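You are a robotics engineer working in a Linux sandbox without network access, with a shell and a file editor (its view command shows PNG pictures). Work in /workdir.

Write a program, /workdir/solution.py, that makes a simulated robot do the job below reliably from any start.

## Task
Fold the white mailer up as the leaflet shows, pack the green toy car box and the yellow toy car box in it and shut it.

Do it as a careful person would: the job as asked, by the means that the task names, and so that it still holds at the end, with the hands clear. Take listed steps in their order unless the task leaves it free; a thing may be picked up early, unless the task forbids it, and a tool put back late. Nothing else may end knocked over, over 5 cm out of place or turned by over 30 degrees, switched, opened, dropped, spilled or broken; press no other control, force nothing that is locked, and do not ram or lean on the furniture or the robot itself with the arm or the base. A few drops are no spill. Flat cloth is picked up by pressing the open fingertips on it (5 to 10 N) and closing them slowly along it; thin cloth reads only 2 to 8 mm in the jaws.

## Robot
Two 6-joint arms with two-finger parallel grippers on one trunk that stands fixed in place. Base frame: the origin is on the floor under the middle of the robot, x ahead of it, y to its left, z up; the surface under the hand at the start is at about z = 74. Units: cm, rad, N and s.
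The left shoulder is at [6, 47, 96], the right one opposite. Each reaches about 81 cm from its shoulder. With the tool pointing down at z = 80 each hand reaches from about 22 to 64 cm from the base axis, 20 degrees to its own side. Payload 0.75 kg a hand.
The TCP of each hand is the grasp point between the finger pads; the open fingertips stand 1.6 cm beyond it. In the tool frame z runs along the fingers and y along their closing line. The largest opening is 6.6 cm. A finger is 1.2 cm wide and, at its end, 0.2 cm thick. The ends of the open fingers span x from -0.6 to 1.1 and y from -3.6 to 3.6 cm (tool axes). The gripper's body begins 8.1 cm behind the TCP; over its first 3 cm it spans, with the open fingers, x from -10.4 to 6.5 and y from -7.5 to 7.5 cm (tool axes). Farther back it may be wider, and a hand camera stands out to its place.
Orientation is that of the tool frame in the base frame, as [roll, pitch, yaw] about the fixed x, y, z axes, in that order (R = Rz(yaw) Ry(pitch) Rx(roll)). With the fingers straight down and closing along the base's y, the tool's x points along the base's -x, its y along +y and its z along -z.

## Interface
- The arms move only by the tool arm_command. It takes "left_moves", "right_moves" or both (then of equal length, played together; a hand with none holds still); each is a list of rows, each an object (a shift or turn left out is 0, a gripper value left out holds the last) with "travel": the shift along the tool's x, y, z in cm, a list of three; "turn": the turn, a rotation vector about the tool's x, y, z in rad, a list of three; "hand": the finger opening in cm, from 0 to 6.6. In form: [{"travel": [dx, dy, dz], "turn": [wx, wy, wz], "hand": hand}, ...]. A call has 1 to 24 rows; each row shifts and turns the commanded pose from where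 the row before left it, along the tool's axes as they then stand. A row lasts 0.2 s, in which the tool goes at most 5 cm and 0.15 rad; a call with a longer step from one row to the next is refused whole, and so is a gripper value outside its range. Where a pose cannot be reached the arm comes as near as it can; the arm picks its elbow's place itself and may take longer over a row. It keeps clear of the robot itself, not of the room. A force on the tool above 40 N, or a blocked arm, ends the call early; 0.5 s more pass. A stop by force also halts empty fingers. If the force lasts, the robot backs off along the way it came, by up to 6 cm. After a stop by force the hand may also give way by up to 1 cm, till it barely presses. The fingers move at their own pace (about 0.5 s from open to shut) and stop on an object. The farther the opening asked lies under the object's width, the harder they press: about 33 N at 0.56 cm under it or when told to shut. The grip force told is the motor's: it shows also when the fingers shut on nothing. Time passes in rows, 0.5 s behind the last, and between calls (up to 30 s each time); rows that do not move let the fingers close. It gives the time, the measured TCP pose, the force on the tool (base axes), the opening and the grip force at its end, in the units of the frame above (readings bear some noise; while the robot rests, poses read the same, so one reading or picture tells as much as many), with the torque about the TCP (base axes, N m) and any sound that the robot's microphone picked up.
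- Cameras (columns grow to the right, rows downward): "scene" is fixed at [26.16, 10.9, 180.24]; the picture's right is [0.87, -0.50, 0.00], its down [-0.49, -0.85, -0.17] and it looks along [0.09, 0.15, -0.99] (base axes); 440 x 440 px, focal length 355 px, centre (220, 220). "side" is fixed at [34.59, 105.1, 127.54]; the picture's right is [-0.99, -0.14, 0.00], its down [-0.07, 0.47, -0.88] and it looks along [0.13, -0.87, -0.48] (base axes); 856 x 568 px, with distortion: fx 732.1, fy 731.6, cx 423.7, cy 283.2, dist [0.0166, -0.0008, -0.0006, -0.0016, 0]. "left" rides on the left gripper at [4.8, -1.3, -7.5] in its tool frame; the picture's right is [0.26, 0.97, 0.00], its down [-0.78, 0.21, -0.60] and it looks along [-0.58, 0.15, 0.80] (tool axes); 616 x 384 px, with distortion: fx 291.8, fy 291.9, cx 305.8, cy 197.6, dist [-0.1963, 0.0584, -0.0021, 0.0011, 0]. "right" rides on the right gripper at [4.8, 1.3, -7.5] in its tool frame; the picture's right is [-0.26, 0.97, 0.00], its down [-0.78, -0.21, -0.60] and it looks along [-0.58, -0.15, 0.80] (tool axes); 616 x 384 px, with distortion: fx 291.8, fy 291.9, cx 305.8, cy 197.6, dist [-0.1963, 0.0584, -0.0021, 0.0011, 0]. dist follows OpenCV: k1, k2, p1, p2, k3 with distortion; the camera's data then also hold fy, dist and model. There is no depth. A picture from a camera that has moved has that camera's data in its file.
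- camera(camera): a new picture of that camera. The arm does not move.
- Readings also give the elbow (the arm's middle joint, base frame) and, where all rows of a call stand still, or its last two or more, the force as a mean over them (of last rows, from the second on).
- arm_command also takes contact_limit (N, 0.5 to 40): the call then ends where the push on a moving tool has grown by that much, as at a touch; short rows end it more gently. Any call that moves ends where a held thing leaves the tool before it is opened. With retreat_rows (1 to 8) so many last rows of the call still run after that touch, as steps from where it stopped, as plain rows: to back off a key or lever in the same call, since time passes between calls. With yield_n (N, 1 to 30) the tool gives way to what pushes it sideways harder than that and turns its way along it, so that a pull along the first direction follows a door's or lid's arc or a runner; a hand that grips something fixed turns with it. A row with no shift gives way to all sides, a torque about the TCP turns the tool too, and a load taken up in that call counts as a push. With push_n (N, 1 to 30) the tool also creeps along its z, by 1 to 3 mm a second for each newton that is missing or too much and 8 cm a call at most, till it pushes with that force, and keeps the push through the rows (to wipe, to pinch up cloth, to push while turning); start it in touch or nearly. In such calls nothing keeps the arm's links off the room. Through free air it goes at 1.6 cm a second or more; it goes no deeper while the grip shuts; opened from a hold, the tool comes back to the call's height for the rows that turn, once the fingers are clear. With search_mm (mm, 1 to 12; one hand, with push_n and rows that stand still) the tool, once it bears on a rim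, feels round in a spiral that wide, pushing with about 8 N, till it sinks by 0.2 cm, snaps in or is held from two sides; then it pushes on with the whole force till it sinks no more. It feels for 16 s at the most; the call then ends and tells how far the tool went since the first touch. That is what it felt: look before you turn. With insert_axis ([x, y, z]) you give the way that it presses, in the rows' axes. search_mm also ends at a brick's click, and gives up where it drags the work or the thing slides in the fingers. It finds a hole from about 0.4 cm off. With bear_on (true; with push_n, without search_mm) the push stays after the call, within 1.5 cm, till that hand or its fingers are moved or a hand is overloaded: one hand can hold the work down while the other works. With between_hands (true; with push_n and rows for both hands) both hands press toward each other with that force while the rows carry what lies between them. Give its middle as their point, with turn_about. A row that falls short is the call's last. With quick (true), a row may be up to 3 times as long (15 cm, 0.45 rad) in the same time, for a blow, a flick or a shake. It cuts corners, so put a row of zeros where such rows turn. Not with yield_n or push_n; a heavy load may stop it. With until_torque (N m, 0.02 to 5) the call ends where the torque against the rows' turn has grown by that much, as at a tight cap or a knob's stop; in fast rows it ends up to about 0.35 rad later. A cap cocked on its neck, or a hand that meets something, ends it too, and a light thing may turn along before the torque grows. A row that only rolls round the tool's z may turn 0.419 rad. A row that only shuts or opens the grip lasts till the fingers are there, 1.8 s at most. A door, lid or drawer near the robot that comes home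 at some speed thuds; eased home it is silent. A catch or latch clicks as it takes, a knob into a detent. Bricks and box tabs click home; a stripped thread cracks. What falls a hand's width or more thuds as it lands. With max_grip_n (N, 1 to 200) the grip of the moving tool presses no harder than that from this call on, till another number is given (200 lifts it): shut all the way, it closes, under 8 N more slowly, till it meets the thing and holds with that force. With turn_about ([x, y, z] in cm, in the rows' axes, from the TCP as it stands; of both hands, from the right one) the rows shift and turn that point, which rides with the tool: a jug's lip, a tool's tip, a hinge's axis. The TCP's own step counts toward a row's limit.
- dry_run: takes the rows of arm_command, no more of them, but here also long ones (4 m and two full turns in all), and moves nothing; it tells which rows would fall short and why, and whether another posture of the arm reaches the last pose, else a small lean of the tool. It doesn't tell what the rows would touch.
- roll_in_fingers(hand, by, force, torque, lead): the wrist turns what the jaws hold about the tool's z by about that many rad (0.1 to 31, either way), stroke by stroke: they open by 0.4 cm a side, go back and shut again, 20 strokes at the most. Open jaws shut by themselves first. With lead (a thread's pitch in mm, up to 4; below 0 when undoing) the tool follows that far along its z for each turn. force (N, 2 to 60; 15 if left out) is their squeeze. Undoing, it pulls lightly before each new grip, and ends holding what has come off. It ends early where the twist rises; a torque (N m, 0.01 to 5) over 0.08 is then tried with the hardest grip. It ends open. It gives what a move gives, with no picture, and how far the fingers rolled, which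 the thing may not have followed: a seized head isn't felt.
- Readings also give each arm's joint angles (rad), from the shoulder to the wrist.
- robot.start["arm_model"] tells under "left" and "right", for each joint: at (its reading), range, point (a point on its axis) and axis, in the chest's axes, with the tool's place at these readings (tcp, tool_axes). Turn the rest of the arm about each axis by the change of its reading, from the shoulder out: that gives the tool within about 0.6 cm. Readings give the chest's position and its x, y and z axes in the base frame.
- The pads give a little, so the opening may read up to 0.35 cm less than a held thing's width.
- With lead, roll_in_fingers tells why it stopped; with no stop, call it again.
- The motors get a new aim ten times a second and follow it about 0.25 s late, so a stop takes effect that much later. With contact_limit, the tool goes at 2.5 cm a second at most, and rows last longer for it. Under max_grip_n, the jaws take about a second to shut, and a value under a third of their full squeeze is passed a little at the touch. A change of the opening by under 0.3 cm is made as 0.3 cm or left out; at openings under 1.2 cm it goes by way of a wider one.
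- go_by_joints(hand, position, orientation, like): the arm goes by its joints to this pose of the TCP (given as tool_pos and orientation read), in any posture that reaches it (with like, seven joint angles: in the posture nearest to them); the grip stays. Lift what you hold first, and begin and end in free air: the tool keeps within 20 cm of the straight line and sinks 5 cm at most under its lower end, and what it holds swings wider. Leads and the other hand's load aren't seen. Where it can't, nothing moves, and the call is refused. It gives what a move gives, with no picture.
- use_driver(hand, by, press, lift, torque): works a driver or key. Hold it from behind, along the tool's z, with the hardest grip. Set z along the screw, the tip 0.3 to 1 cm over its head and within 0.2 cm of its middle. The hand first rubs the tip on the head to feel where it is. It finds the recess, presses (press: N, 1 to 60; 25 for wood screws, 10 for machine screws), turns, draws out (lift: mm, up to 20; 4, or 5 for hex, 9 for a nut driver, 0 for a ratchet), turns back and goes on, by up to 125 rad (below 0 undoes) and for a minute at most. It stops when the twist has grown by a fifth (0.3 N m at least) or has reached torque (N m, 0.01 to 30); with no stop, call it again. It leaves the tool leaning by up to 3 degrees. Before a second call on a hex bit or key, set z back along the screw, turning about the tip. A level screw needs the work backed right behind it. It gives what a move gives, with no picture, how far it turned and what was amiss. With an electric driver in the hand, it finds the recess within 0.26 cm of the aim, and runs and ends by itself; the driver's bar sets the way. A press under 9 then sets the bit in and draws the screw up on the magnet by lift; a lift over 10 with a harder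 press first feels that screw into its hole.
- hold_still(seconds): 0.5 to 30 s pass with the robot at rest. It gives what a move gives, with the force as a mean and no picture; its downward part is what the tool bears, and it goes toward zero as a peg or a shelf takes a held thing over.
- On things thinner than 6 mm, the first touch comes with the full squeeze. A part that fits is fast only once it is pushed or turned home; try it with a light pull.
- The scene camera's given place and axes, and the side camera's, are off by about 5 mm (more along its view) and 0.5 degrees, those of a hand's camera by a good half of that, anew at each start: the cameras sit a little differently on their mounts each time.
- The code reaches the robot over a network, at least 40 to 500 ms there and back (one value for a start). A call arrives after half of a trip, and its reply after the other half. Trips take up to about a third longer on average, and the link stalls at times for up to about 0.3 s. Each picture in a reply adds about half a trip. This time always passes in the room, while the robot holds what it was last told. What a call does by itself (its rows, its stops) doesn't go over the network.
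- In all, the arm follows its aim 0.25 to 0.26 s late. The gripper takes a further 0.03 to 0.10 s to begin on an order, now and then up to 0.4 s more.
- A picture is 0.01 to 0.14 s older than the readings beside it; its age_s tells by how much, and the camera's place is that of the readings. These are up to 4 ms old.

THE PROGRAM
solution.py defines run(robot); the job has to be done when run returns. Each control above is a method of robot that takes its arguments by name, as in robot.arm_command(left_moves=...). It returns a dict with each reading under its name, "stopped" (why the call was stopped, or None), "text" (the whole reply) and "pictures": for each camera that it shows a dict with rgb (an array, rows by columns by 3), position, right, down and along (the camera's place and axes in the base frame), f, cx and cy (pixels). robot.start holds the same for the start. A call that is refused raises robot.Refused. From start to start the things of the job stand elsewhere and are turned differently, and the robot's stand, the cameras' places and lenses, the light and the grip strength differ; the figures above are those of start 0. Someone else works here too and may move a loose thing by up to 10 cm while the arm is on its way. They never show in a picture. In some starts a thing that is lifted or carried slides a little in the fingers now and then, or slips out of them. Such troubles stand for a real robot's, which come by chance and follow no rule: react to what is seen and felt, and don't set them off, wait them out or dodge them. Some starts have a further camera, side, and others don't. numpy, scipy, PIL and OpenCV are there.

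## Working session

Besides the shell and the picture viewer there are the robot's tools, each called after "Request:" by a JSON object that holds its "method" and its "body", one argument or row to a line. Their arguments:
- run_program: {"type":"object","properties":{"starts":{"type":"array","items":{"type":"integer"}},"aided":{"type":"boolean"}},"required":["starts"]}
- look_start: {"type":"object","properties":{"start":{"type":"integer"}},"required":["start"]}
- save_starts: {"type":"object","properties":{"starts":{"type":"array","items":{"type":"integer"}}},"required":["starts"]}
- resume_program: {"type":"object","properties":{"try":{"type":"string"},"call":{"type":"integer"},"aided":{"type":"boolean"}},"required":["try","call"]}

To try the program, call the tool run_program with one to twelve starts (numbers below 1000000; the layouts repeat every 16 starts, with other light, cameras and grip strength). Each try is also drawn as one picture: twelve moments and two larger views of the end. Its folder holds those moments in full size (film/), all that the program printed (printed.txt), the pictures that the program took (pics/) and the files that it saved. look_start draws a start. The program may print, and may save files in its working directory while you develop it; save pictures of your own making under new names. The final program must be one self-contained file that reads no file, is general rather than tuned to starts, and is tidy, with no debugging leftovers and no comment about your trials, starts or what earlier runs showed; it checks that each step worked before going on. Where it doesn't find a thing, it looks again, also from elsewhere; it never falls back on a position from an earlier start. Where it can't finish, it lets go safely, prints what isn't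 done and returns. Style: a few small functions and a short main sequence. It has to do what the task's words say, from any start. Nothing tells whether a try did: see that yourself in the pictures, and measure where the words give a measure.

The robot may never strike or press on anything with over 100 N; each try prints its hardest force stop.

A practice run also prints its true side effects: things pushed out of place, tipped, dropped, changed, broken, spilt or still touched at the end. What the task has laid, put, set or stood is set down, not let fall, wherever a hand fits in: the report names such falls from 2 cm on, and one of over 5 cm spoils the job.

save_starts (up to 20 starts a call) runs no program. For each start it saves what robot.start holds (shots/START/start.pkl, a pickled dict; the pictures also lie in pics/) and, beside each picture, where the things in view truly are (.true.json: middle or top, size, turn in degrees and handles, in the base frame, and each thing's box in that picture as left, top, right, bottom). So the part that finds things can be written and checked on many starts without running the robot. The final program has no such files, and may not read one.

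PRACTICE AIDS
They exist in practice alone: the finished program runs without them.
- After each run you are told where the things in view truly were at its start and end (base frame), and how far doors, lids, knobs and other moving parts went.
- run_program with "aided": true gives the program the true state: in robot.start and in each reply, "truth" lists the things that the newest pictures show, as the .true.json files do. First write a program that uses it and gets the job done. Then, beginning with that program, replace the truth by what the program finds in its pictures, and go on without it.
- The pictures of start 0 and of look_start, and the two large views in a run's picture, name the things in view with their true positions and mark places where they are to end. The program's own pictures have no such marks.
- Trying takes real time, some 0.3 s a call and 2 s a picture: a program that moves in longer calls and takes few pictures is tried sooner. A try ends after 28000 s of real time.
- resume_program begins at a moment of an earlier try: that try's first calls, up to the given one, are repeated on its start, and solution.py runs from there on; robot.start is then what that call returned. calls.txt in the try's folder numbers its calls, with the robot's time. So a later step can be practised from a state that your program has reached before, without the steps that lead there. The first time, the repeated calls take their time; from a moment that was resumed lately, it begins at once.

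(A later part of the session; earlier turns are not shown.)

Request:
{"method": "run_program", "body": {
  "starts": [1,5,6,8,9,10,11,12],
  "aided": true
}}

```text
start 1: the program ran to its end; ended at 1379 s after 665 calls; force stops 0; side effects: none; picture: runs/056_start1/film.png
truly, at the start (base frame, cm): white mailer middle [35.4, 20.0, 74.1], turned -120.0 degrees; green toy car box middle [44.7, 44.7, 74.9], turned 2.0 degrees; white mailer inside top [35.7, 19.8, 74.3], turned -120.0 degrees; yellow toy car box middle [40.4, -9.4, 74.9], turned -13.0 degrees; white mailer right inner wall middle [26.0, 3.9, 74.1], turned to 0.0 degrees (shut 90.0, open 0.0); white mailer right wall top middle [27.7, 6.8, 74.1], turned to 0.0 degrees (shut 90.0, open 0.0); white mailer right outer wall middle [29.4, 9.7, 74.1], turned to -0.0 degrees (shut 90.0, open 0.0); white mailer right back ear middle [37.1, 6.5, 74.1], turned to 0.0 degrees (shut 90.0, open 0.0); white mailer right front ear middle [22.7, 14.8, 74.1], turned to -0.0 degrees (shut 90.0, open 0.0); white mailer right lid wing middle [44.9, 3.0, 74.1], turned to 0.0 degrees (shut 90.0, open 0.0); white mailer left front ear middle [33.6, 33.6, 74.1], turned to -0.0 degrees (shut 90.0, open 0.0); white mailer back wall middle [42.7, 15.8, 74.1], turned to -0.0 degrees (shut 90.0, open 0.0); white mailer front wall middle [28.1, 24.3, 74.1], turned to 0.0 degrees (shut 90.0, open 0.0); white mailer left outer wall middle [41.4, 30.3, 74.1], turned to -0.0 degrees (shut 90.0, open 0.0); white mailer left wall top middle [43.1, 33.2, 74.1], turned to 0.0 degrees (shut 90.0, open 0.0); white mailer lid middle [49.8, 11.6, 74.1], turned to -0.0 degrees (shut 90.0, open 0.0)
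truly, at the end (base frame, cm): white mailer middle [36.9, 1.5, 74.1], turned -91.0 degrees; green toy car box middle [37.3, 4.4, 75.2], turned 180.0 degrees; white mailer inside top [37.3, 1.5, 74.3], turned -91.0 degrees; yellow toy car box middle [37.3, -0.9, 75.2], turned -1.0 degrees; white mailer right wall top middle [36.8, -7.0, 80.2], turned to 93.4 degrees (shut 90.0, open 0.0); white mailer right outer wall middle [36.8, -7.3, 77.2], turned to 89.6 degrees (shut 90.0, open 0.0); white mailer right lid wing middle [36.9, -6.2, 77.8], turned to 89.0 degrees (shut 90.0, open 0.0); white mailer right back ear middle [39.7, -7.0, 77.0], turned to 89.5 degrees (shut 90.0, open 0.0); white mailer right inner wall middle [36.8, -6.6, 77.2], turned to 86.0 degrees (shut 90.0, open 0.0); white mailer right front ear middle [33.7, -6.9, 77.1], turned to 89.5 degrees (shut 90.0, open 0.0); white mailer left wall top middle [37.0, 10.0, 80.3], turned to 90.0 degrees (shut 90.0, open 0.0); white mailer left outer wall middle [37.0, 10.4, 77.2], turned to 89.5 degrees (shut 90.0, open 0.0); white mailer lid middle [36.9, 1.5, 80.0], turned to 91.5 degrees (shut 90.0, open 0.0); white mailer left back ear middle [40.0, 10.0, 77.0], turned to 89.5 degrees (shut 90.0, open 0.0); white mailer left front ear middle [34.0, 10.1, 77.1], turned to 89.5 degrees (shut 90.0, open 0.0); white mailer left inner wall middle [37.0, 9.7, 77.3], turned to 89.3 degrees (shut 90.0, open 0.0)
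truly, parts that move: white mailer right inner wall turns from 90 (shut) to 0 (open) degrees: 0 at the start, -0.1 to 106 on the way, 86 at the end; white mailer right wall top turns from 90 (shut) to 0 (open) degrees: 0 at the start, 0 to 94.2 on the way, 93.4 at the end; white mailer right outer wall turns from 90 (shut) to 0 (open) degrees: -0 at the start, -0 to 94.5 on the way, 89.6 at the end; white mailer right back ear turns from 90 (shut) to 0 (open) degrees: 0 at the start, -47.6 to 172 on the way, 89.5 at the end; white mailer right front ear turns from 90 (shut) to 0 (open) degrees: -0 at the start, -74 to 172 on the way, 89.5 at the end; white mailer right lid wing turns from 90 (shut) to 0 (open) degrees: 0 at the start, 0 to 158.7 on the way, 89 at the end; white mailer left front ear turns from 90 (shut) to 0 (open) degrees: -0 at the start, -74 to 172 on the way, 89.5 at the end; white mailer back wall turns from 90 (shut) to 0 (open) degrees: -0 at the start, -0 to 140.1 on the way, 91 at the end

start 5: the program ran to its end; ended at 1480 s after 631 calls; force stops 5, the hardest at 40 N; side effects: none; picture: runs/056_start5/film.png
truly, at the start (base frame, cm): white mailer middle [39.1, 21.1, 74.1], turned -56.0 degrees; green toy car box middle [35.3, 50.5, 74.9], turned -26.0 degrees; white mailer inside top [39.4, 21.3, 74.3], turned -56.0 degrees; yellow toy car box middle [39.3, -11.0, 74.9], turned -13.0 degrees; white mailer right front ear middle [38.3, 7.4, 74.1], turned to -0.0 degrees (shut 90.0, open 0.0); white mailer front wall middle [32.2, 16.4, 74.1], turned to 0.0 degrees (shut 90.0, open 0.0); white mailer left inner wall middle [28.7, 36.5, 74.1], turned to 0.0 degrees (shut 90.0, open 0.0); white mailer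 left wall top middle [30.5, 33.8, 74.1], turned to 0.0 degrees (shut 90.0, open 0.0); white mailer left back ear middle [39.9, 34.8, 74.1], turned to 0.0 degrees (shut 90.0, open 0.0); white mailer left outer wall middle [32.4, 31.0, 74.1], turned to -0.0 degrees (shut 90.0, open 0.0); white mailer right outer wall middle [45.8, 11.3, 74.1], turned to -0.0 degrees (shut 90.0, open 0.0); white mailer left lid wing middle [47.4, 38.8, 74.1], turned to 0.0 degrees (shut 90.0, open 0.0); white mailer right wall top middle [47.7, 8.5, 74.1], turned to 0.0 degrees (shut 90.0, open 0.0); white mailer left front ear middle [26.1, 25.4, 74.1], turned to -0.0 degrees (shut 90.0, open 0.0); white mailer right inner wall middle [49.6, 5.7, 74.1], turned to 0.0 degrees (shut 90.0, open 0.0); white mailer back wall middle [46.1, 25.9, 74.1], turned to -0.0 degrees (shut 90.0, open 0.0)
truly, at the end (base frame, cm): white mailer middle [40.3, 6.7, 74.1], turned -89.0 degrees; green toy car box middle [35.3, 50.5, 74.9], turned -26.0 degrees; white mailer inside top [40.7, 6.7, 74.3], turned -89.0 degrees; yellow toy car box middle [51.3, -24.4, 74.9], turned -10.0 degrees; white mailer left lid wing middle [47.3, 16.7, 85.4], turned to 0.1 degrees (shut 90.0, open 0.0); white mailer right lid wing middle [47.5, -3.2, 85.4], turned to 0.0 degrees (shut 90.0, open 0.0); white mailer right wall top middle [40.4, -5.4, 79.7], turned to 17.0 degrees (shut 90.0, open 0.0); white mailer right inner wall middle [40.4, -3.1, 81.8], turned to 67.9 degrees (shut 90.0, open 0.0); white mailer left inner wall middle [40.1, 25.3, 74.2], turned to -0.0 degrees (shut 90.0, open 0.0); white mailer left wall top middle [40.1, 22.0, 74.2], turned to 0.5 degrees (shut 90.0, open 0.0); white mailer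 left front ear middle [36.0, 14.9, 77.7], turned to 95.6 degrees (shut 90.0, open 0.0); white mailer left back ear middle [43.7, 15.1, 77.4], turned to 92.7 degrees (shut 90.0, open 0.0); white mailer left outer wall middle [40.2, 18.6, 74.2], turned to 0.0 degrees (shut 90.0, open 0.0); white mailer right outer wall middle [40.4, -3.7, 76.8], turned to 57.9 degrees (shut 90.0, open 0.0); white mailer tuck flap middle [48.6, 6.8, 93.2], turned to -0.4 degrees (shut 90.0, open 0.0); white mailer right front ear middle [36.1, -1.7, 77.7], turned to 93.3 degrees (shut 90.0, open 0.0)
truly, parts that move: white mailer right front ear turns from 90 (shut) to 0 (open) degrees: -0 at the start, -74.4 to 172 on the way, 93.3 at the end; white mailer front wall turns from 90 (shut) to 0 (open) degrees: 0 at the start, 0 to 160.2 on the way, 69.1 at the end; white mailer left inner wall turns from 90 (shut) to 0 (open) degrees: 0 at the start, 0 to 0 on the way, -0 at the end; white mailer left wall top turns from 90 (shut) to 0 (open) degrees: 0 at the start, 0 to 0.8 on the way, 0.5 at the end; white mailer left back ear turns from 90 (shut) to 0 (open) degrees: 0 at the start, -19.6 to 171.4 on the way, 92.7 at the end; white mailer left outer wall turns from 90 (shut) to 0 (open) degrees: -0 at the start, -0.1 to 2.2 on the way, 0 at the end; white mailer right outer wall turns from 90 (shut) to 0 (open) degrees: -0 at the start, -0 to 103.2 on the way, 57.9 at the end; white mailer left lid wing turns from 90 (shut) to 0 (open) degrees: 0 at the start, 0 to 0.2 on the way, 0.1 at the end
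FAILED rside no success in 4 attempts

start 6: the program ran to its end; ended at 1571 s after 710 calls; force stops 0; side effects: none; picture: runs/056_start6/film.png
truly, at the start (base frame, cm): white mailer middle [34.3, 20.4, 74.1], turned -60.0 degrees; green toy car box middle [36.7, 48.3, 74.9], turned -34.0 degrees; white mailer inside top [34.7, 20.6, 74.3], turned -60.0 degrees; yellow toy car box middle [32.1, -6.8, 74.9], turned -37.0 degrees; white mailer right front ear middle [32.4, 6.9, 74.1], turned to -0.0 degrees (shut 90.0, open 0.0); white mailer right outer wall middle [40.2, 10.1, 74.1], turned to -0.0 degrees (shut 90.0, open 0.0); white mailer front wall middle [27.0, 16.3, 74.1], turned to 0.0 degrees (shut 90.0, open 0.0); white mailer right wall top middle [41.8, 7.1, 74.1], turned to 0.0 degrees (shut 90.0, open 0.0); white mailer right inner wall middle [43.5, 4.2, 74.1], turned to 0.0 degrees (shut 90.0, open 0.0); white mailer right back ear middle [46.9, 15.1, 74.1], turned to 0.0 degrees (shut 90.0, open 0.0); white mailer left front ear middle [21.7, 25.8, 74.1], turned to -0.0 degrees (shut 90.0, open 0.0); white mailer left back ear middle [36.2, 34.0, 74.1], turned to 0.0 degrees (shut 90.0, open 0.0); white mailer left lid wing middle [44.0, 37.4, 74.1], turned to 0.0 degrees (shut 90.0, open 0.0); white mailer back wall middle [41.7, 24.6, 74.1], turned to -0.0 degrees (shut 90.0, open 0.0); white mailer left inner wall middle [25.1, 36.6, 74.1], turned to 0.0 degrees (shut 90.0, open 0.0); white mailer left wall top middle [26.8, 33.7, 74.1], turned to 0.0 degrees (shut 90.0, open 0.0)
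truly, at the end (base frame, cm): white mailer middle [36.9, 1.7, 74.1], turned -91.0 degrees; green toy car box middle [37.0, 4.5, 75.2], turned 179.0 degrees; white mailer inside top [37.3, 1.7, 74.3], turned -91.0 degrees; yellow toy car box middle [37.2, -1.1, 75.2], turned 0.0 degrees; white mailer right wall top middle [36.8, -6.8, 80.2], turned to 92.6 degrees (shut 90.0, open 0.0); white mailer right outer wall middle [36.8, -7.2, 77.2], turned to 89.6 degrees (shut 90.0, open 0.0); white mailer right lid wing middle [36.9, -6.0, 77.8], turned to 89.0 degrees (shut 90.0, open 0.0); white mailer right inner wall middle [36.8, -6.4, 77.2], turned to 86.7 degrees (shut 90.0, open 0.0); white mailer right back ear middle [39.8, -6.9, 77.0], turned to 89.5 degrees (shut 90.0, open 0.0); white mailer right front ear middle [33.7, -6.8, 77.1], turned to 89.5 degrees (shut 90.0, open 0.0); white mailer left wall top middle [37.0, 10.2, 80.3], turned to 89.5 degrees (shut 90.0, open 0.0); white mailer left outer wall middle [37.1, 10.5, 77.2], turned to 89.5 degrees (shut 90.0, open 0.0); white mailer left back ear middle [40.0, 10.2, 77.0], turned to 89.5 degrees (shut 90.0, open 0.0); white mailer left inner wall middle [37.0, 9.8, 77.3], turned to 89.8 degrees (shut 90.0, open 0.0); white mailer left lid wing middle [37.1, 9.4, 77.8], turned to 89.0 degrees (shut 90.0, open 0.0); white mailer left front ear middle [34.0, 10.3, 77.1], turned to 89.5 degrees (shut 90.0, open 0.0)
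truly, parts that move: white mailer right front ear turns from 90 (shut) to 0 (open) degrees: -0 at the start, -73 to 172 on the way, 89.5 at the end; white mailer right outer wall turns from 90 (shut) to 0 (open) degrees: -0 at the start, -0 to 92.7 on the way, 89.6 at the end; white mailer front wall turns from 90 (shut) to 0 (open) degrees: 0 at the start, 0 to 159.8 on the way, 89.4 at the end; white mailer right wall top turns from 90 (shut) to 0 (open) degrees: 0 at the start, 0 to 95.1 on the way, 92.6 at the end; white mailer right inner wall turns from 90 (shut) to 0 (open) degrees: 0 at the start, -0.1 to 109.6 on the way, 86.7 at the end; white mailer right back ear turns from 90 (shut) to 0 (open) degrees: 0 at the start, -46.3 to 172 on the way, 89.5 at the end; white mailer left front ear turns from 90 (shut) to 0 (open) degrees: -0 at the start, -73 to 172 on the way, 89.5 at the end; white mailer left back ear turns from 90 (shut) to 0 (open) degrees: 0 at the start, -18 to 171.8 on the way, 89.5 at the end

start 8: the program ran to its end; ended at 1613 s after 729 calls; force stops 1, the hardest at 40 N; side effects: none; picture: runs/056_start8/film.png
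truly, at the start (base frame, cm): white mailer middle [38.4, 18.1, 74.1], turned -68.0 degrees; green toy car box middle [29.3, 42.7, 74.9], turned 19.0 degrees; white mailer inside top [38.8, 18.3, 74.3], turned -68.0 degrees; yellow toy car box middle [33.1, -3.0, 74.9], turned -9.0 degrees; white mailer right front ear middle [34.9, 4.9, 74.1], turned to -0.0 degrees (shut 90.0, open 0.0); white mailer right wall top middle [44.2, 4.0, 74.1], turned to 0.0 degrees (shut 90.0, open 0.0); white mailer right outer wall middle [42.9, 7.1, 74.1], turned to -0.0 degrees (shut 90.0, open 0.0); white mailer right inner wall middle [45.5, 0.9, 74.1], turned to 0.0 degrees (shut 90.0, open 0.0); white mailer front wall middle [30.6, 15.0, 74.1], turned to 0.0 degrees (shut 90.0, open 0.0); white mailer right back ear middle [50.2, 11.2, 74.1], turned to 0.0 degrees (shut 90.0, open 0.0); white mailer back wall middle [46.3, 21.4, 74.1], turned to -0.0 degrees (shut 90.0, open 0.0); white mailer left inner wall middle [31.4, 35.4, 74.1], turned to 0.0 degrees (shut 90.0, open 0.0); white mailer left front ear middle [26.6, 25.1, 74.1], turned to -0.0 degrees (shut 90.0, open 0.0); white mailer left wall top middle [32.6, 32.3, 74.1], turned to 0.0 degrees (shut 90.0, open 0.0); white mailer right lid wing middle [57.7, 15.3, 74.1], turned to 0.0 degrees (shut 90.0, open 0.0); white mailer left outer wall middle [33.9, 29.2, 74.1], turned to -0.0 degrees (shut 90.0, open 0.0)
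truly, at the end (base frame, cm): white mailer middle [36.6, 2.8, 74.1], turned -89.0 degrees; green toy car box middle [36.8, 5.6, 75.2], turned -180.0 degrees; white mailer inside top [37.0, 2.8, 74.3], turned -89.0 degrees; yellow toy car box middle [36.9, 0.3, 75.2], turned -179.0 degrees; white mailer right wall top middle [36.8, -5.7, 80.2], turned to 93.3 degrees (shut 90.0, open 0.0); white mailer right outer wall middle [36.8, -6.0, 77.2], turned to 89.6 degrees (shut 90.0, open 0.0); white mailer right lid wing middle [36.9, -4.9, 77.8], turned to 89.0 degrees (shut 90.0, open 0.0); white mailer right inner wall middle [36.8, -5.3, 77.2], turned to 86.1 degrees (shut 90.0, open 0.0); white mailer right back ear middle [39.7, -5.6, 77.0], turned to 89.5 degrees (shut 90.0, open 0.0); white mailer right front ear middle [33.7, -5.8, 77.1], turned to 89.5 degrees (shut 90.0, open 0.0); white mailer left wall top middle [36.4, 11.3, 80.2], turned to 90.5 degrees (shut 90.0, open 0.0); white mailer left outer wall middle [36.4, 11.7, 77.2], turned to 89.5 degrees (shut 90.0, open 0.0); white mailer left back ear middle [39.4, 11.4, 77.0], turned to 89.5 degrees (shut 90.0, open 0.0); white mailer left inner wall middle [36.4, 10.9, 77.2], turned to 88.8 degrees (shut 90.0, open 0.0); white mailer left lid wing middle [36.5, 10.5, 77.8], turned to 89.0 degrees (shut 90.0, open 0.0); white mailer left front ear middle [33.4, 11.2, 77.1], turned to 89.5 degrees (shut 90.0, open 0.0)
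truly, parts that move: white mailer right front ear turns from 90 (shut) to 0 (open) degrees: -0 at the start, -72.9 to 172 on the way, 89.5 at the end; white mailer right wall top turns from 90 (shut) to 0 (open) degrees: 0 at the start, -0.3 to 95.2 on the way, 93.3 at the end; white mailer right outer wall turns from 90 (shut) to 0 (open) degrees: -0 at the start, -0 to 92.8 on the way, 89.6 at the end; white mailer right inner wall turns from 90 (shut) to 0 (open) degrees: 0 at the start, -0.4 to 109.4 on the way, 86.1 at the end; white mailer front wall turns from 90 (shut) to 0 (open) degrees: 0 at the start, 0 to 159.8 on the way, 89.3 at the end; white mailer right back ear turns from 90 (shut) to 0 (open) degrees: 0 at the start, -47.7 to 172 on the way, 89.5 at the end; white mailer back wall turns from 90 (shut) to 0 (open) degrees: -0 at the start, -0 to 139.3 on the way, 91.1 at the end; white mailer left inner wall turns from 90 (shut) to 0 (open) degrees: 0 at the start, 0 to 107.9 on the way, 88.8 at the end

start 9: the program ran to its end; ended at 1375 s after 656 calls; force stops 0; side effects: none; picture: runs/056_start9/film.png
truly, at the start (base frame, cm): white mailer middle [36.3, 21.0, 74.1], turned -75.0 degrees; green toy car box middle [50.2, 45.0, 74.9], turned -1.0 degrees; white mailer inside top [36.7, 21.1, 74.3], turned -75.0 degrees; yellow toy car box middle [34.0, -10.2, 74.9], turned -29.0 degrees; white mailer right front ear middle [31.2, 8.3, 74.1], turned to -0.0 degrees (shut 90.0, open 0.0); white mailer right inner wall middle [41.3, 3.1, 74.1], turned to 0.0 degrees (shut 90.0, open 0.0); white mailer right wall top middle [40.4, 6.3, 74.1], turned to 0.0 degrees (shut 90.0, open 0.0); white mailer right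 outer wall middle [39.5, 9.5, 74.1], turned to -0.0 degrees (shut 90.0, open 0.0); white mailer left inner wall middle [31.4, 38.9, 74.1], turned to 0.0 degrees (shut 90.0, open 0.0); white mailer left wall top middle [32.2, 35.7, 74.1], turned to 0.0 degrees (shut 90.0, open 0.0); white mailer front wall middle [28.2, 18.7, 74.1], turned to 0.0 degrees (shut 90.0, open 0.0); white mailer left outer wall middle [33.2, 32.5, 74.1], turned to -0.0 degrees (shut 90.0, open 0.0); white mailer left back ear middle [41.4, 33.7, 74.1], turned to 0.0 degrees (shut 90.0, open 0.0); white mailer left front ear middle [25.4, 29.3, 74.1], turned to -0.0 degrees (shut 90.0, open 0.0); white mailer right back ear middle [47.2, 12.7, 74.1], turned to 0.0 degrees (shut 90.0, open 0.0); white mailer left lid wing middle [49.8, 35.0, 74.1], turned to 0.0 degrees (shut 90.0, open 0.0)
truly, at the end (base frame, cm): white mailer middle [36.1, -3.5, 74.1], turned -80.0 degrees; green toy car box middle [36.2, -0.3, 75.2], turned -170.0 degrees; white mailer inside top [36.5, -3.4, 74.3], turned -80.0 degrees; yellow toy car box middle [36.9, -5.8, 75.2], turned 10.0 degrees; white mailer right wall top middle [37.5, -11.9, 80.3], turned to 90.1 degrees (shut 90.0, open 0.0); white mailer right outer wall middle [37.6, -12.2, 77.2], turned to 89.5 degrees (shut 90.0, open 0.0); white mailer right lid wing middle [37.5, -11.1, 77.8], turned to 89.0 degrees (shut 90.0, open 0.0); white mailer right front ear middle [34.5, -12.4, 77.1], turned to 89.5 degrees (shut 90.0, open 0.0); white mailer right inner wall middle [37.5, -11.5, 77.3], turned to 89.2 degrees (shut 90.0, open 0.0); white mailer right back ear middle [40.4, -11.4, 77.0], turned to 89.5 degrees (shut 90.0, open 0.0); white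 mailer lid middle [36.1, -3.5, 80.0], turned to 91.3 degrees (shut 90.0, open 0.0); white mailer tuck flap middle [31.0, -4.3, 77.1], turned to 88.3 degrees (shut 90.0, open 0.0); white mailer front wall middle [30.7, -4.4, 77.2], turned to 89.2 degrees (shut 90.0, open 0.0); white mailer back wall middle [41.4, -2.6, 77.2], turned to 91.2 degrees (shut 90.0, open 0.0); basket hoop middle [33.5, -38.5, 74.8], turned -90.0 degrees; white mailer left wall top middle [34.7, 4.9, 80.2], turned to 92.4 degrees (shut 90.0, open 0.0)
truly, parts that move: white mailer right front ear turns from 90 (shut) to 0 (open) degrees: -0 at the start, -71 to 172 on the way, 89.5 at the end; white mailer right inner wall turns from 90 (shut) to 0 (open) degrees: 0 at the start, -0.1 to 101 on the way, 89.2 at the end; white mailer right wall top turns from 90 (shut) to 0 (open) degrees: 0 at the start, 0 to 92.4 on the way, 90.1 at the end; white mailer right outer wall turns from 90 (shut) to 0 (open) degrees: -0 at the start, -0 to 94.4 on the way, 89.5 at the end; white mailer left inner wall turns from 90 (shut) to 0 (open) degrees: 0 at the start, 0 to 109.4 on the way, 86.9 at the end; white mailer left wall top turns from 90 (shut) to 0 (open) degrees: 0 at the start, 0 to 98.9 on the way, 92.4 at the end; white mailer front wall turns from 90 (shut) to 0 (open) degrees: 0 at the start, 0 to 158.4 on the way, 89.2 at the end; white mailer left outer wall turns from 90 (shut) to 0 (open) degrees: -0 at the start, -0.9 to 90.5 on the way, 89.6 at the end

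start 10: the program ran to its end; ended at 1877 s after 841 calls; force stops 0; side effects: none; picture: runs/056_start10/film.png
truly, at the start (base frame, cm): white mailer middle [37.6, 20.2, 74.1], turned -113.0 degrees; green toy car box middle [31.6, 41.8, 74.9], turned -13.0 degrees; white mailer inside top [37.9, 20.1, 74.3], turned -113.0 degrees; yellow toy car box middle [40.3, -11.3, 74.9], turned 17.0 degrees; white mailer right inner wall middle [30.2, 3.1, 74.1], turned to 0.0 degrees (shut 90.0, open 0.0); white mailer right wall top middle [31.5, 6.2, 74.1], turned to 0.0 degrees (shut 90.0, open 0.0); white mailer right outer wall middle [32.9, 9.3, 74.1], turned to -0.0 degrees (shut 90.0, open 0.0); white mailer right front ear middle [25.6, 13.5, 74.1], turned to -0.0 degrees (shut 90.0, open 0.0); white mailer right back ear middle [40.9, 6.9, 74.1], turned to 0.0 degrees (shut 90.0, open 0.0); white mailer left inner wall middle [44.9, 37.3, 74.1], turned to 0.0 degrees (shut 90.0, open 0.0); white mailer left wall top middle [43.6, 34.2, 74.1], turned to 0.0 degrees (shut 90.0, open 0.0); white mailer left outer wall middle [42.3, 31.1, 74.1], turned to -0.0 degrees (shut 90.0, open 0.0); white mailer right lid wing middle [49.0, 4.4, 74.1], turned to 0.0 degrees (shut 90.0, open 0.0); white mailer left front ear middle [34.2, 33.5, 74.1], turned to -0.0 degrees (shut 90.0, open 0.0); white mailer front wall middle [29.8, 23.5, 74.1], turned to 0.0 degrees (shut 90.0, open 0.0); white mailer back wall middle [45.3, 16.9, 74.1], turned to -0.0 degrees (shut 90.0, open 0.0)
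truly, at the end (base frame, cm): white mailer middle [38.2, 5.5, 74.1], turned -90.0 degrees; green toy car box middle [38.7, 8.6, 75.2], turned -178.0 degrees; white mailer inside top [38.6, 5.5, 74.3], turned -90.0 degrees; yellow toy car box middle [50.7, -25.2, 74.9], turned -10.0 degrees; white mailer left lid wing middle [43.5, 15.4, 85.5], turned to 5.7 degrees (shut 90.0, open 0.0); white mailer right lid wing middle [43.7, -4.5, 85.5], turned to 0.0 degrees (shut 90.0, open 0.0); white mailer left wall top middle [38.2, 14.0, 80.3], turned to 89.6 degrees (shut 90.0, open 0.0); white mailer right wall top middle [38.2, -3.0, 80.3], turned to 86.4 degrees (shut 90.0, open 0.0); white mailer left outer wall middle [38.2, 14.3, 77.2], turned to 89.5 degrees (shut 90.0, open 0.0); white mailer right outer wall middle [38.2, -3.4, 77.2], turned to 89.6 degrees (shut 90.0, open 0.0); white mailer left inner wall middle [38.2, 13.6, 77.3], turned to 89.7 degrees (shut 90.0, open 0.0); white mailer right inner wall middle [38.2, -2.7, 77.3], turned to 92.9 degrees (shut 90.0, open 0.0); white mailer left front ear middle [35.2, 14.0, 77.1], turned to 89.5 degrees (shut 90.0, open 0.0); white mailer right front ear middle [35.2, -3.0, 77.1], turned to 89.5 degrees (shut 90.0, open 0.0); white mailer left back ear middle [41.2, 14.0, 77.1], turned to 89.5 degrees (shut 90.0, open 0.0); white mailer right back ear middle [41.2, -3.0, 77.1], turned to 89.5 degrees (shut 90.0, open 0.0)
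truly, parts that move: white mailer right inner wall turns from 90 (shut) to 0 (open) degrees: 0 at the start, -0.1 to 109.8 on the way, 92.9 at the end; white mailer right wall top turns from 90 (shut) to 0 (open) degrees: 0 at the start, 0 to 91.2 on the way, 86.4 at the end; white mailer right outer wall turns from 90 (shut) to 0 (open) degrees: -0 at the start, -0 to 94.4 on the way, 89.6 at the end; white mailer right front ear turns from 90 (shut) to 0 (open) degrees: -0 at the start, -52.5 to 171 on the way, 89.5 at the end; white mailer right back ear turns from 90 (shut) to 0 (open) degrees: 0 at the start, -47 to 172 on the way, 89.5 at the end; white mailer left inner wall turns from 90 (shut) to 0 (open) degrees: 0 at the start, 0 to 99.1 on the way, 89.7 at the end; white mailer left wall top turns from 90 (shut) to 0 (open) degrees: 0 at the start, 0 to 99 on the way, 89.6 at the end; white mailer left outer wall turns from 90 (shut) to 0 (open) degrees: -0 at the start, -2.9 to 90.5 on the way, 89.5 at the end
FAILED green no success in 7 attempts

start 11: the program ran to its end; ended at 1373 s after 658 calls; force stops 1, the hardest at 40 N; side effects: none; picture: runs/056_start11/film.png
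truly, at the start (base frame, cm): white mailer middle [32.8, 22.4, 74.1], turned -107.0 degrees; green toy car box middle [50.4, 40.2, 74.9], turned -40.0 degrees; white mailer inside top [33.2, 22.3, 74.3], turned -107.0 degrees; yellow toy car box middle [38.1, -3.4, 74.9], turned 28.0 degrees; white mailer right inner wall middle [27.5, 4.6, 74.1], turned to 0.0 degrees (shut 90.0, open 0.0); white mailer right wall top middle [28.4, 7.7, 74.1], turned to 0.0 degrees (shut 90.0, open 0.0); white mailer right outer wall middle [29.4, 11.0, 74.1], turned to -0.0 degrees (shut 90.0, open 0.0); white mailer left wall top middle [37.1, 37.0, 74.1], turned to 0.0 degrees (shut 90.0, open 0.0); white mailer left outer wall middle [36.2, 33.8, 74.1], turned to -0.0 degrees (shut 90.0, open 0.0); white mailer right back ear middle [37.7, 9.6, 74.1], turned to 0.0 degrees (shut 90.0, open 0.0); white mailer left front ear middle [27.9, 35.2, 74.1], turned to -0.0 degrees (shut 90.0, open 0.0); white mailer left inner wall middle [38.1, 40.2, 74.1], turned to 0.0 degrees (shut 90.0, open 0.0); white mailer right front ear middle [21.7, 14.3, 74.1], turned to -0.0 degrees (shut 90.0, open 0.0); white mailer left back ear middle [43.8, 30.4, 74.1], turned to 0.0 degrees (shut 90.0, open 0.0); white mailer front wall middle [24.7, 24.8, 74.1], turned to 0.0 degrees (shut 90.0, open 0.0); white mailer right lid wing middle [46.0, 8.1, 74.1], turned to 0.0 degrees (shut 90.0, open 0.0)
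truly, at the end (base frame, cm): white mailer middle [37.3, 3.0, 74.1], turned -88.0 degrees; green toy car box middle [37.6, 5.7, 75.2], turned -178.0 degrees; white mailer inside top [37.7, 3.1, 74.3], turned -88.0 degrees; yellow toy car box middle [37.5, 0.1, 75.2], turned 2.0 degrees; white mailer right wall top middle [37.7, -5.5, 80.2], turned to 92.8 degrees (shut 90.0, open 0.0); white mailer right outer wall middle [37.7, -5.8, 77.2], turned to 89.6 degrees (shut 90.0, open 0.0); white mailer right front ear middle [34.6, -5.6, 77.1], turned to 89.5 degrees (shut 90.0, open 0.0); white mailer right lid wing middle [37.7, -4.7, 77.8], turned to 89.0 degrees (shut 90.0, open 0.0); white mailer right inner wall middle [37.6, -5.1, 77.2], turned to 86.5 degrees (shut 90.0, open 0.0); white mailer right back ear middle [40.6, -5.4, 77.0], turned to 89.5 degrees (shut 90.0, open 0.0); white mailer left wall top middle [37.0, 11.6, 80.2], turned to 92.9 degrees (shut 90.0, open 0.0); white mailer left outer wall middle [37.0, 11.9, 77.2], turned to 89.6 degrees (shut 90.0, open 0.0); white mailer left back ear middle [40.0, 11.7, 77.0], turned to 89.5 degrees (shut 90.0, open 0.0); white mailer left inner wall middle [37.0, 11.2, 77.2], turned to 86.4 degrees (shut 90.0, open 0.0); white mailer left lid wing middle [37.2, 10.8, 77.8], turned to 89.0 degrees (shut 90.0, open 0.0); white mailer left front ear middle [34.0, 11.4, 77.1], turned to 89.5 degrees (shut 90.0, open 0.0)
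truly, parts that move: white mailer right inner wall turns from 90 (shut) to 0 (open) degrees: 0 at the start, 0 to 109.7 on the way, 86.5 at the end; white mailer right wall top turns from 90 (shut) to 0 (open) degrees: 0 at the start, 0 to 94 on the way, 92.8 at the end; white mailer right outer wall turns from 90 (shut) to 0 (open) degrees: -0 at the start, -0 to 94.1 on the way, 89.6 at the end; white mailer left wall top turns from 90 (shut) to 0 (open) degrees: 0 at the start, 0 to 98.9 on the way, 92.9 at the end; white mailer left outer wall turns from 90 (shut) to 0 (open) degrees: -0 at the start, -0.1 to 90.5 on the way, 89.6 at the end; white mailer right back ear turns from 90 (shut) to 0 (open) degrees: 0 at the start, -48.3 to 172 on the way, 89.5 at the end; white mailer left front ear turns from 90 (shut) to 0 (open) degrees: -0 at the start, -72.9 to 172 on the way, 89.5 at the end; white mailer left inner wall turns from 90 (shut) to 0 (open) degrees: 0 at the start, 0 to 109.5 on the way, 86.4 at the end

start 12: the program ran to its end; ended at 1597 s after 706 calls; force stops 0; side effects: none; picture: runs/056_start12/film.png
truly, at the start (base frame, cm): white mailer middle [35.6, 16.8, 74.1], turned -121.0 degrees; green toy car box middle [32.7, 40.5, 74.9], turned -11.0 degrees; white mailer inside top [36.0, 16.6, 74.3], turned -121.0 degrees; yellow toy car box middle [32.9, -7.3, 74.9], turned 12.0 degrees; white mailer right inner wall middle [26.0, 0.9, 74.1], turned to 0.0 degrees (shut 90.0, open 0.0); white mailer right wall top middle [27.7, 3.7, 74.1], turned to 0.0 degrees (shut 90.0, open 0.0); white mailer right outer wall middle [29.5, 6.6, 74.1], turned to -0.0 degrees (shut 90.0, open 0.0); white mailer right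 back ear middle [37.1, 3.2, 74.1], turned to 0.0 degrees (shut 90.0, open 0.0); white mailer left front ear middle [34.1, 30.4, 74.1], turned to -0.0 degrees (shut 90.0, open 0.0); white mailer right front ear middle [22.9, 11.8, 74.1], turned to -0.0 degrees (shut 90.0, open 0.0); white mailer right lid wing middle [44.9, -0.3, 74.1], turned to 0.0 degrees (shut 90.0, open 0.0); white mailer left wall top middle [43.5, 29.9, 74.1], turned to 0.0 degrees (shut 90.0, open 0.0); white mailer left outer wall middle [41.8, 27.0, 74.1], turned to -0.0 degrees (shut 90.0, open 0.0); white mailer left inner wall middle [45.3, 32.8, 74.1], turned to 0.0 degrees (shut 90.0, open 0.0); white mailer back wall middle [42.9, 12.5, 74.1], turned to -0.0 degrees (shut 90.0, open 0.0); white mailer front wall middle [28.4, 21.2, 74.1], turned to 0.0 degrees (shut 90.0, open 0.0)
truly, at the end (base frame, cm): white mailer middle [37.3, 2.8, 74.1], turned -88.0 degrees; green toy car box middle [37.7, 5.5, 75.2], turned -178.0 degrees; white mailer inside top [37.7, 2.8, 74.3], turned -88.0 degrees; yellow toy car box middle [37.6, 0.2, 75.2], turned -178.0 degrees; white mailer right wall top middle [37.6, -5.7, 80.2], turned to 93.6 degrees (shut 90.0, open 0.0); white mailer right outer wall middle [37.6, -6.0, 77.2], turned to 89.6 degrees (shut 90.0, open 0.0); white mailer right lid wing middle [37.7, -4.9, 77.8], turned to 89.0 degrees (shut 90.0, open 0.0); white mailer right inner wall middle [37.6, -5.3, 77.2], turned to 85.7 degrees (shut 90.0, open 0.0); white mailer right front ear middle [34.5, -5.8, 77.1], turned to 89.5 degrees (shut 90.0, open 0.0); white mailer right back ear middle [40.6, -5.6, 77.0], turned to 89.5 degrees (shut 90.0, open 0.0); white mailer left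 wall top middle [37.0, 11.3, 80.2], turned to 92.3 degrees (shut 90.0, open 0.0); white mailer left outer wall middle [37.0, 11.7, 77.2], turned to 89.6 degrees (shut 90.0, open 0.0); white mailer left back ear middle [39.9, 11.4, 77.0], turned to 89.5 degrees (shut 90.0, open 0.0); white mailer left inner wall middle [37.0, 11.0, 77.2], turned to 87.1 degrees (shut 90.0, open 0.0); white mailer left front ear middle [33.9, 11.2, 77.1], turned to 89.5 degrees (shut 90.0, open 0.0); white mailer left lid wing middle [37.1, 10.6, 77.8], turned to 89.0 degrees (shut 90.0, open 0.0)
truly, parts that move: white mailer right inner wall turns from 90 (shut) to 0 (open) degrees: 0 at the start, -0.1 to 109.7 on the way, 85.7 at the end; white mailer right wall top turns from 90 (shut) to 0 (open) degrees: 0 at the start, 0 to 96.3 on the way, 93.6 at the end; white mailer right outer wall turns from 90 (shut) to 0 (open) degrees: -0 at the start, -0 to 92.8 on the way, 89.6 at the end; white mailer right back ear turns from 90 (shut) to 0 (open) degrees: 0 at the start, -47.3 to 172 on the way, 89.5 at the end; white mailer left front ear turns from 90 (shut) to 0 (open) degrees: -0 at the start, -70.1 to 172 on the way, 89.5 at the end; white mailer right front ear turns from 90 (shut) to 0 (open) degrees: -0 at the start, -70.1 to 172 on the way, 89.5 at the end; white mailer right lid wing turns from 90 (shut) to 0 (open) degrees: 0 at the start, 0 to 166.3 on the way, 89 at the end; white mailer left wall top turns from 90 (shut) to 0 (open) degrees: 0 at the start, 0 to 98.6 on the way, 92.3 at the end
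```

```bash
cd /workdir && cp -r src src_ctx10a && cat dev/summ.py; python dev/summ.py 056_start5; echo; python dev/summ.py 056_start10
```

```text
"""compact summary of runs: summ.py NNN[_startK] [from-mark]"""
import sys,glob,re
for d in sorted(glob.glob(f'/workdir/runs/{sys.argv[1]}'+('' if '_' in sys.argv[1] else '*'))):
    o=[]; on=len(sys.argv)<3
    for l in open(d+'/dev.txt'):
        l=l.strip()
        if l.startswith('MARK') and not on: on=l.split()[1]==sys.argv[2]
        if not on: continue
        if l.startswith('MARK'): o.append('<%s %s>'%tuple(l.split()[1:]))
        elif 'FLICK' in l: o.append('flick %s%s/%s'%tuple(l.split()[2:5]))
        elif 'SEEN' in l:
            t=re.sub(r'\s+',' ',l.split('SEEN')[1]).strip().replace('[ ','[').replace('. ',' ').replace(' ]',']')
            o.append(re.sub(r' [lr](be|fe)(89|90)\S*| [lr]ow90\S*','',t))
        elif re.match(r'\d+ \w+_side ',l): o.append(l.split()[1][:-5]+str([round(x) for x in eval(re.findall(r'\[[^\]]*\]',l)[-1])]).replace(' ',''))
        elif 'left the tool' in l: o.append('s')
        elif '>>' in l:
            n,_,s,t=l.split(' ',3); t=t.replace('the force on the tool passed its limit at','force').replace('out of reach, approached as far as the arm can','OOR')
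            o.append('k%d'%t.count('click') if t.startswith("['heard: click") else f"\n  !{n} {s.split('>')[-2 if 'against' in s else -1]} {t[2:52]}\n ")
        elif 'BACKOFF' in l: o.append('B'+l.split()[0]+' '+l.split('>')[-1].split()[-1]+'\n ')
        else: o.append('\n  '+l.split(': ')[-1][:90])
    print(d.split('/')[-1],re.sub(r'\n +\n','\n',' '.join(o)))
056_start5 <survey1 21> 
  the green toy car box was not found B45 spot_car:55
  <parkg 53> <parky 72> <fetch 116> <survey2 154> flick fw10/0 [37.9 5 -87] lfe-36+31 fw84 rfe-36 <front 187> flick rbe20/0 [38.3 4.7 -88] lbe-7+7 bw80 rbe-3 <back 245> [38.3 4.8 -88] bw59 fw80 rfe93 rbe94 <rears 279> [38.3 4.9 -88] lbe93 bw68 lfe94 fw71 <lears 315> 
  !329 stand_front_wall:186 left hand OOR: row 3 (row 3: the arm would meet th
  !330 stand_front_wall:186 left hand OOR: row 1 (row 1: the arm would meet th
  [38.4 4.7 -86] fw66 
  !358 stand_front_wall:186 left hand OOR: row 3 (row 3: the arm would meet th
  !359 stand_front_wall:186 left hand OOR: row 1 (row 1: the arm would meet th
  [38.4 4.6 -86] 
  !386 stand_front_wall:186 left hand OOR: row 2 (row 2: the arm would meet th
  !387 stand_front_wall:186 left hand OOR: row 1 (row 1: the arm would meet th
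  [38.4 4.7 -87] 
  !417 stand_front_wall:186 left hand OOR: row 2 (row 2: the arm would meet th
  !418 stand_front_wall:186 left hand OOR: row 1 (row 1: the arm would meet th
  [39.1 5.1 -86] fw81 <walls 432> flick riw5/6 raise[25,9,8,81,68] roll[103,18,11,71,66] 
  !467 close_side:265 stopped in row 12 (right hand): force 40 N (the re
  !475 close_side:276 stopped in row 14 (right hand): force 40 N (the re
  !477 close_side:276 stopped in row 4 (right hand): force 40 N (the rea
  !479 close_side:276 stopped in row 5 (right hand): force 40 N (the rea
  the force on the tool passed its limit at 40 N (the readings are from after the stop); the B479 close_side:276
  [40.1 8.9 -88] [-1.4 -3.2 -0.5] bw80+16 fw69+12 riw2+8 rwt47-37 rbe132-42 row57+16 roll[73,60,3,69,80] 
  the lid is not between the jaws B510 take_lid:204
  [40.4 8.6 -93] [-1.4 -0.1 -0.7] bw80-14 fw69+12 riw2+28 rwt47-17 rbe94-5 [38.9 5.5 -89] roll[92,65,7,69,80] 
  the inner wall did not come against the outer wall B572 close_side:280
  [39.3 5.3 -89] rfe83+5 riw64-14 rwt45+5 roll[84,45,64,68,80] 
  !604 close_side:265 stopped in row 13 (right hand): force 40 N (the re
  the inner wall did not come against the outer wall B615 close_side:280
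  [40.3 6.7 -89] rfe93 riw68-28 rwt17+23 
  FAILED rside no success in 4 attempts B627 BACKOFF
 

056_start10 <survey1 21> <parkg 24> <parky 45> <fetch 79> <survey2 117> flick fw0/0 [37.1 5.3 -91] flick fw0/0 [37.8 4.9 -88] flick fw1/0 [39 4.5 -83] [36.1 5.6 -83] [37.3 5 -88] flick fw14/0 [38.4 4.7 -84] lfe-24 fw84 rfe-24 <front 275> [37.7 5.2 -89] flick rbe17/0 [38.5 4.9 -89] lbe-8+8 bw81 rbe-7+7 <back 349> [38.5 4.9 -89] fw76 bw61 rbe97 rfe91 <rears 383> [39 4.7 -93] lfe93 lbe83 fw72 lwg6-6 bw71 <lears 422> [39.1 4.8 -93] fw84 <walls 447> flick riw11/4 raise[28,6,14,84,72] roll[94,51,25,84,72] s s k2 close[90,80,100,84,87] press[90,86,93,88,88] [37.8 5.6 -91] fw88 bw89 riw93 rwt86 <rside 518> flick liw8/8 raise[0,9,9,88,89] roll[90,64,17,88,89] s s close[90,81,99,89,89] press[90,90,90,89,90] [38.3 5.5 -90] liw90 lwt90 <lside 585> s s B605 carry:96
  [38.3 5.5 -90] [38.7 5.5 -91] [38.2 5.5 -90] 
  the green toy car box was not found B697 spot_car:55
  [38.2 5.5 -90] 
  the green toy car box was not found B729 spot_car:55
  [38.2 5.5 -90] 
  the green toy car box was not found B760 spot_car:55
  [38.2 5.5 -90] 
  the green toy car box was not found B792 spot_car:55
  [38.2 5.5 -90] 
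  the green toy car box was not found B827 spot_car:55
  [38.2 5.5 -90] 
  FAILED green no success in 7 attempts B837 BACKOFF
 
```

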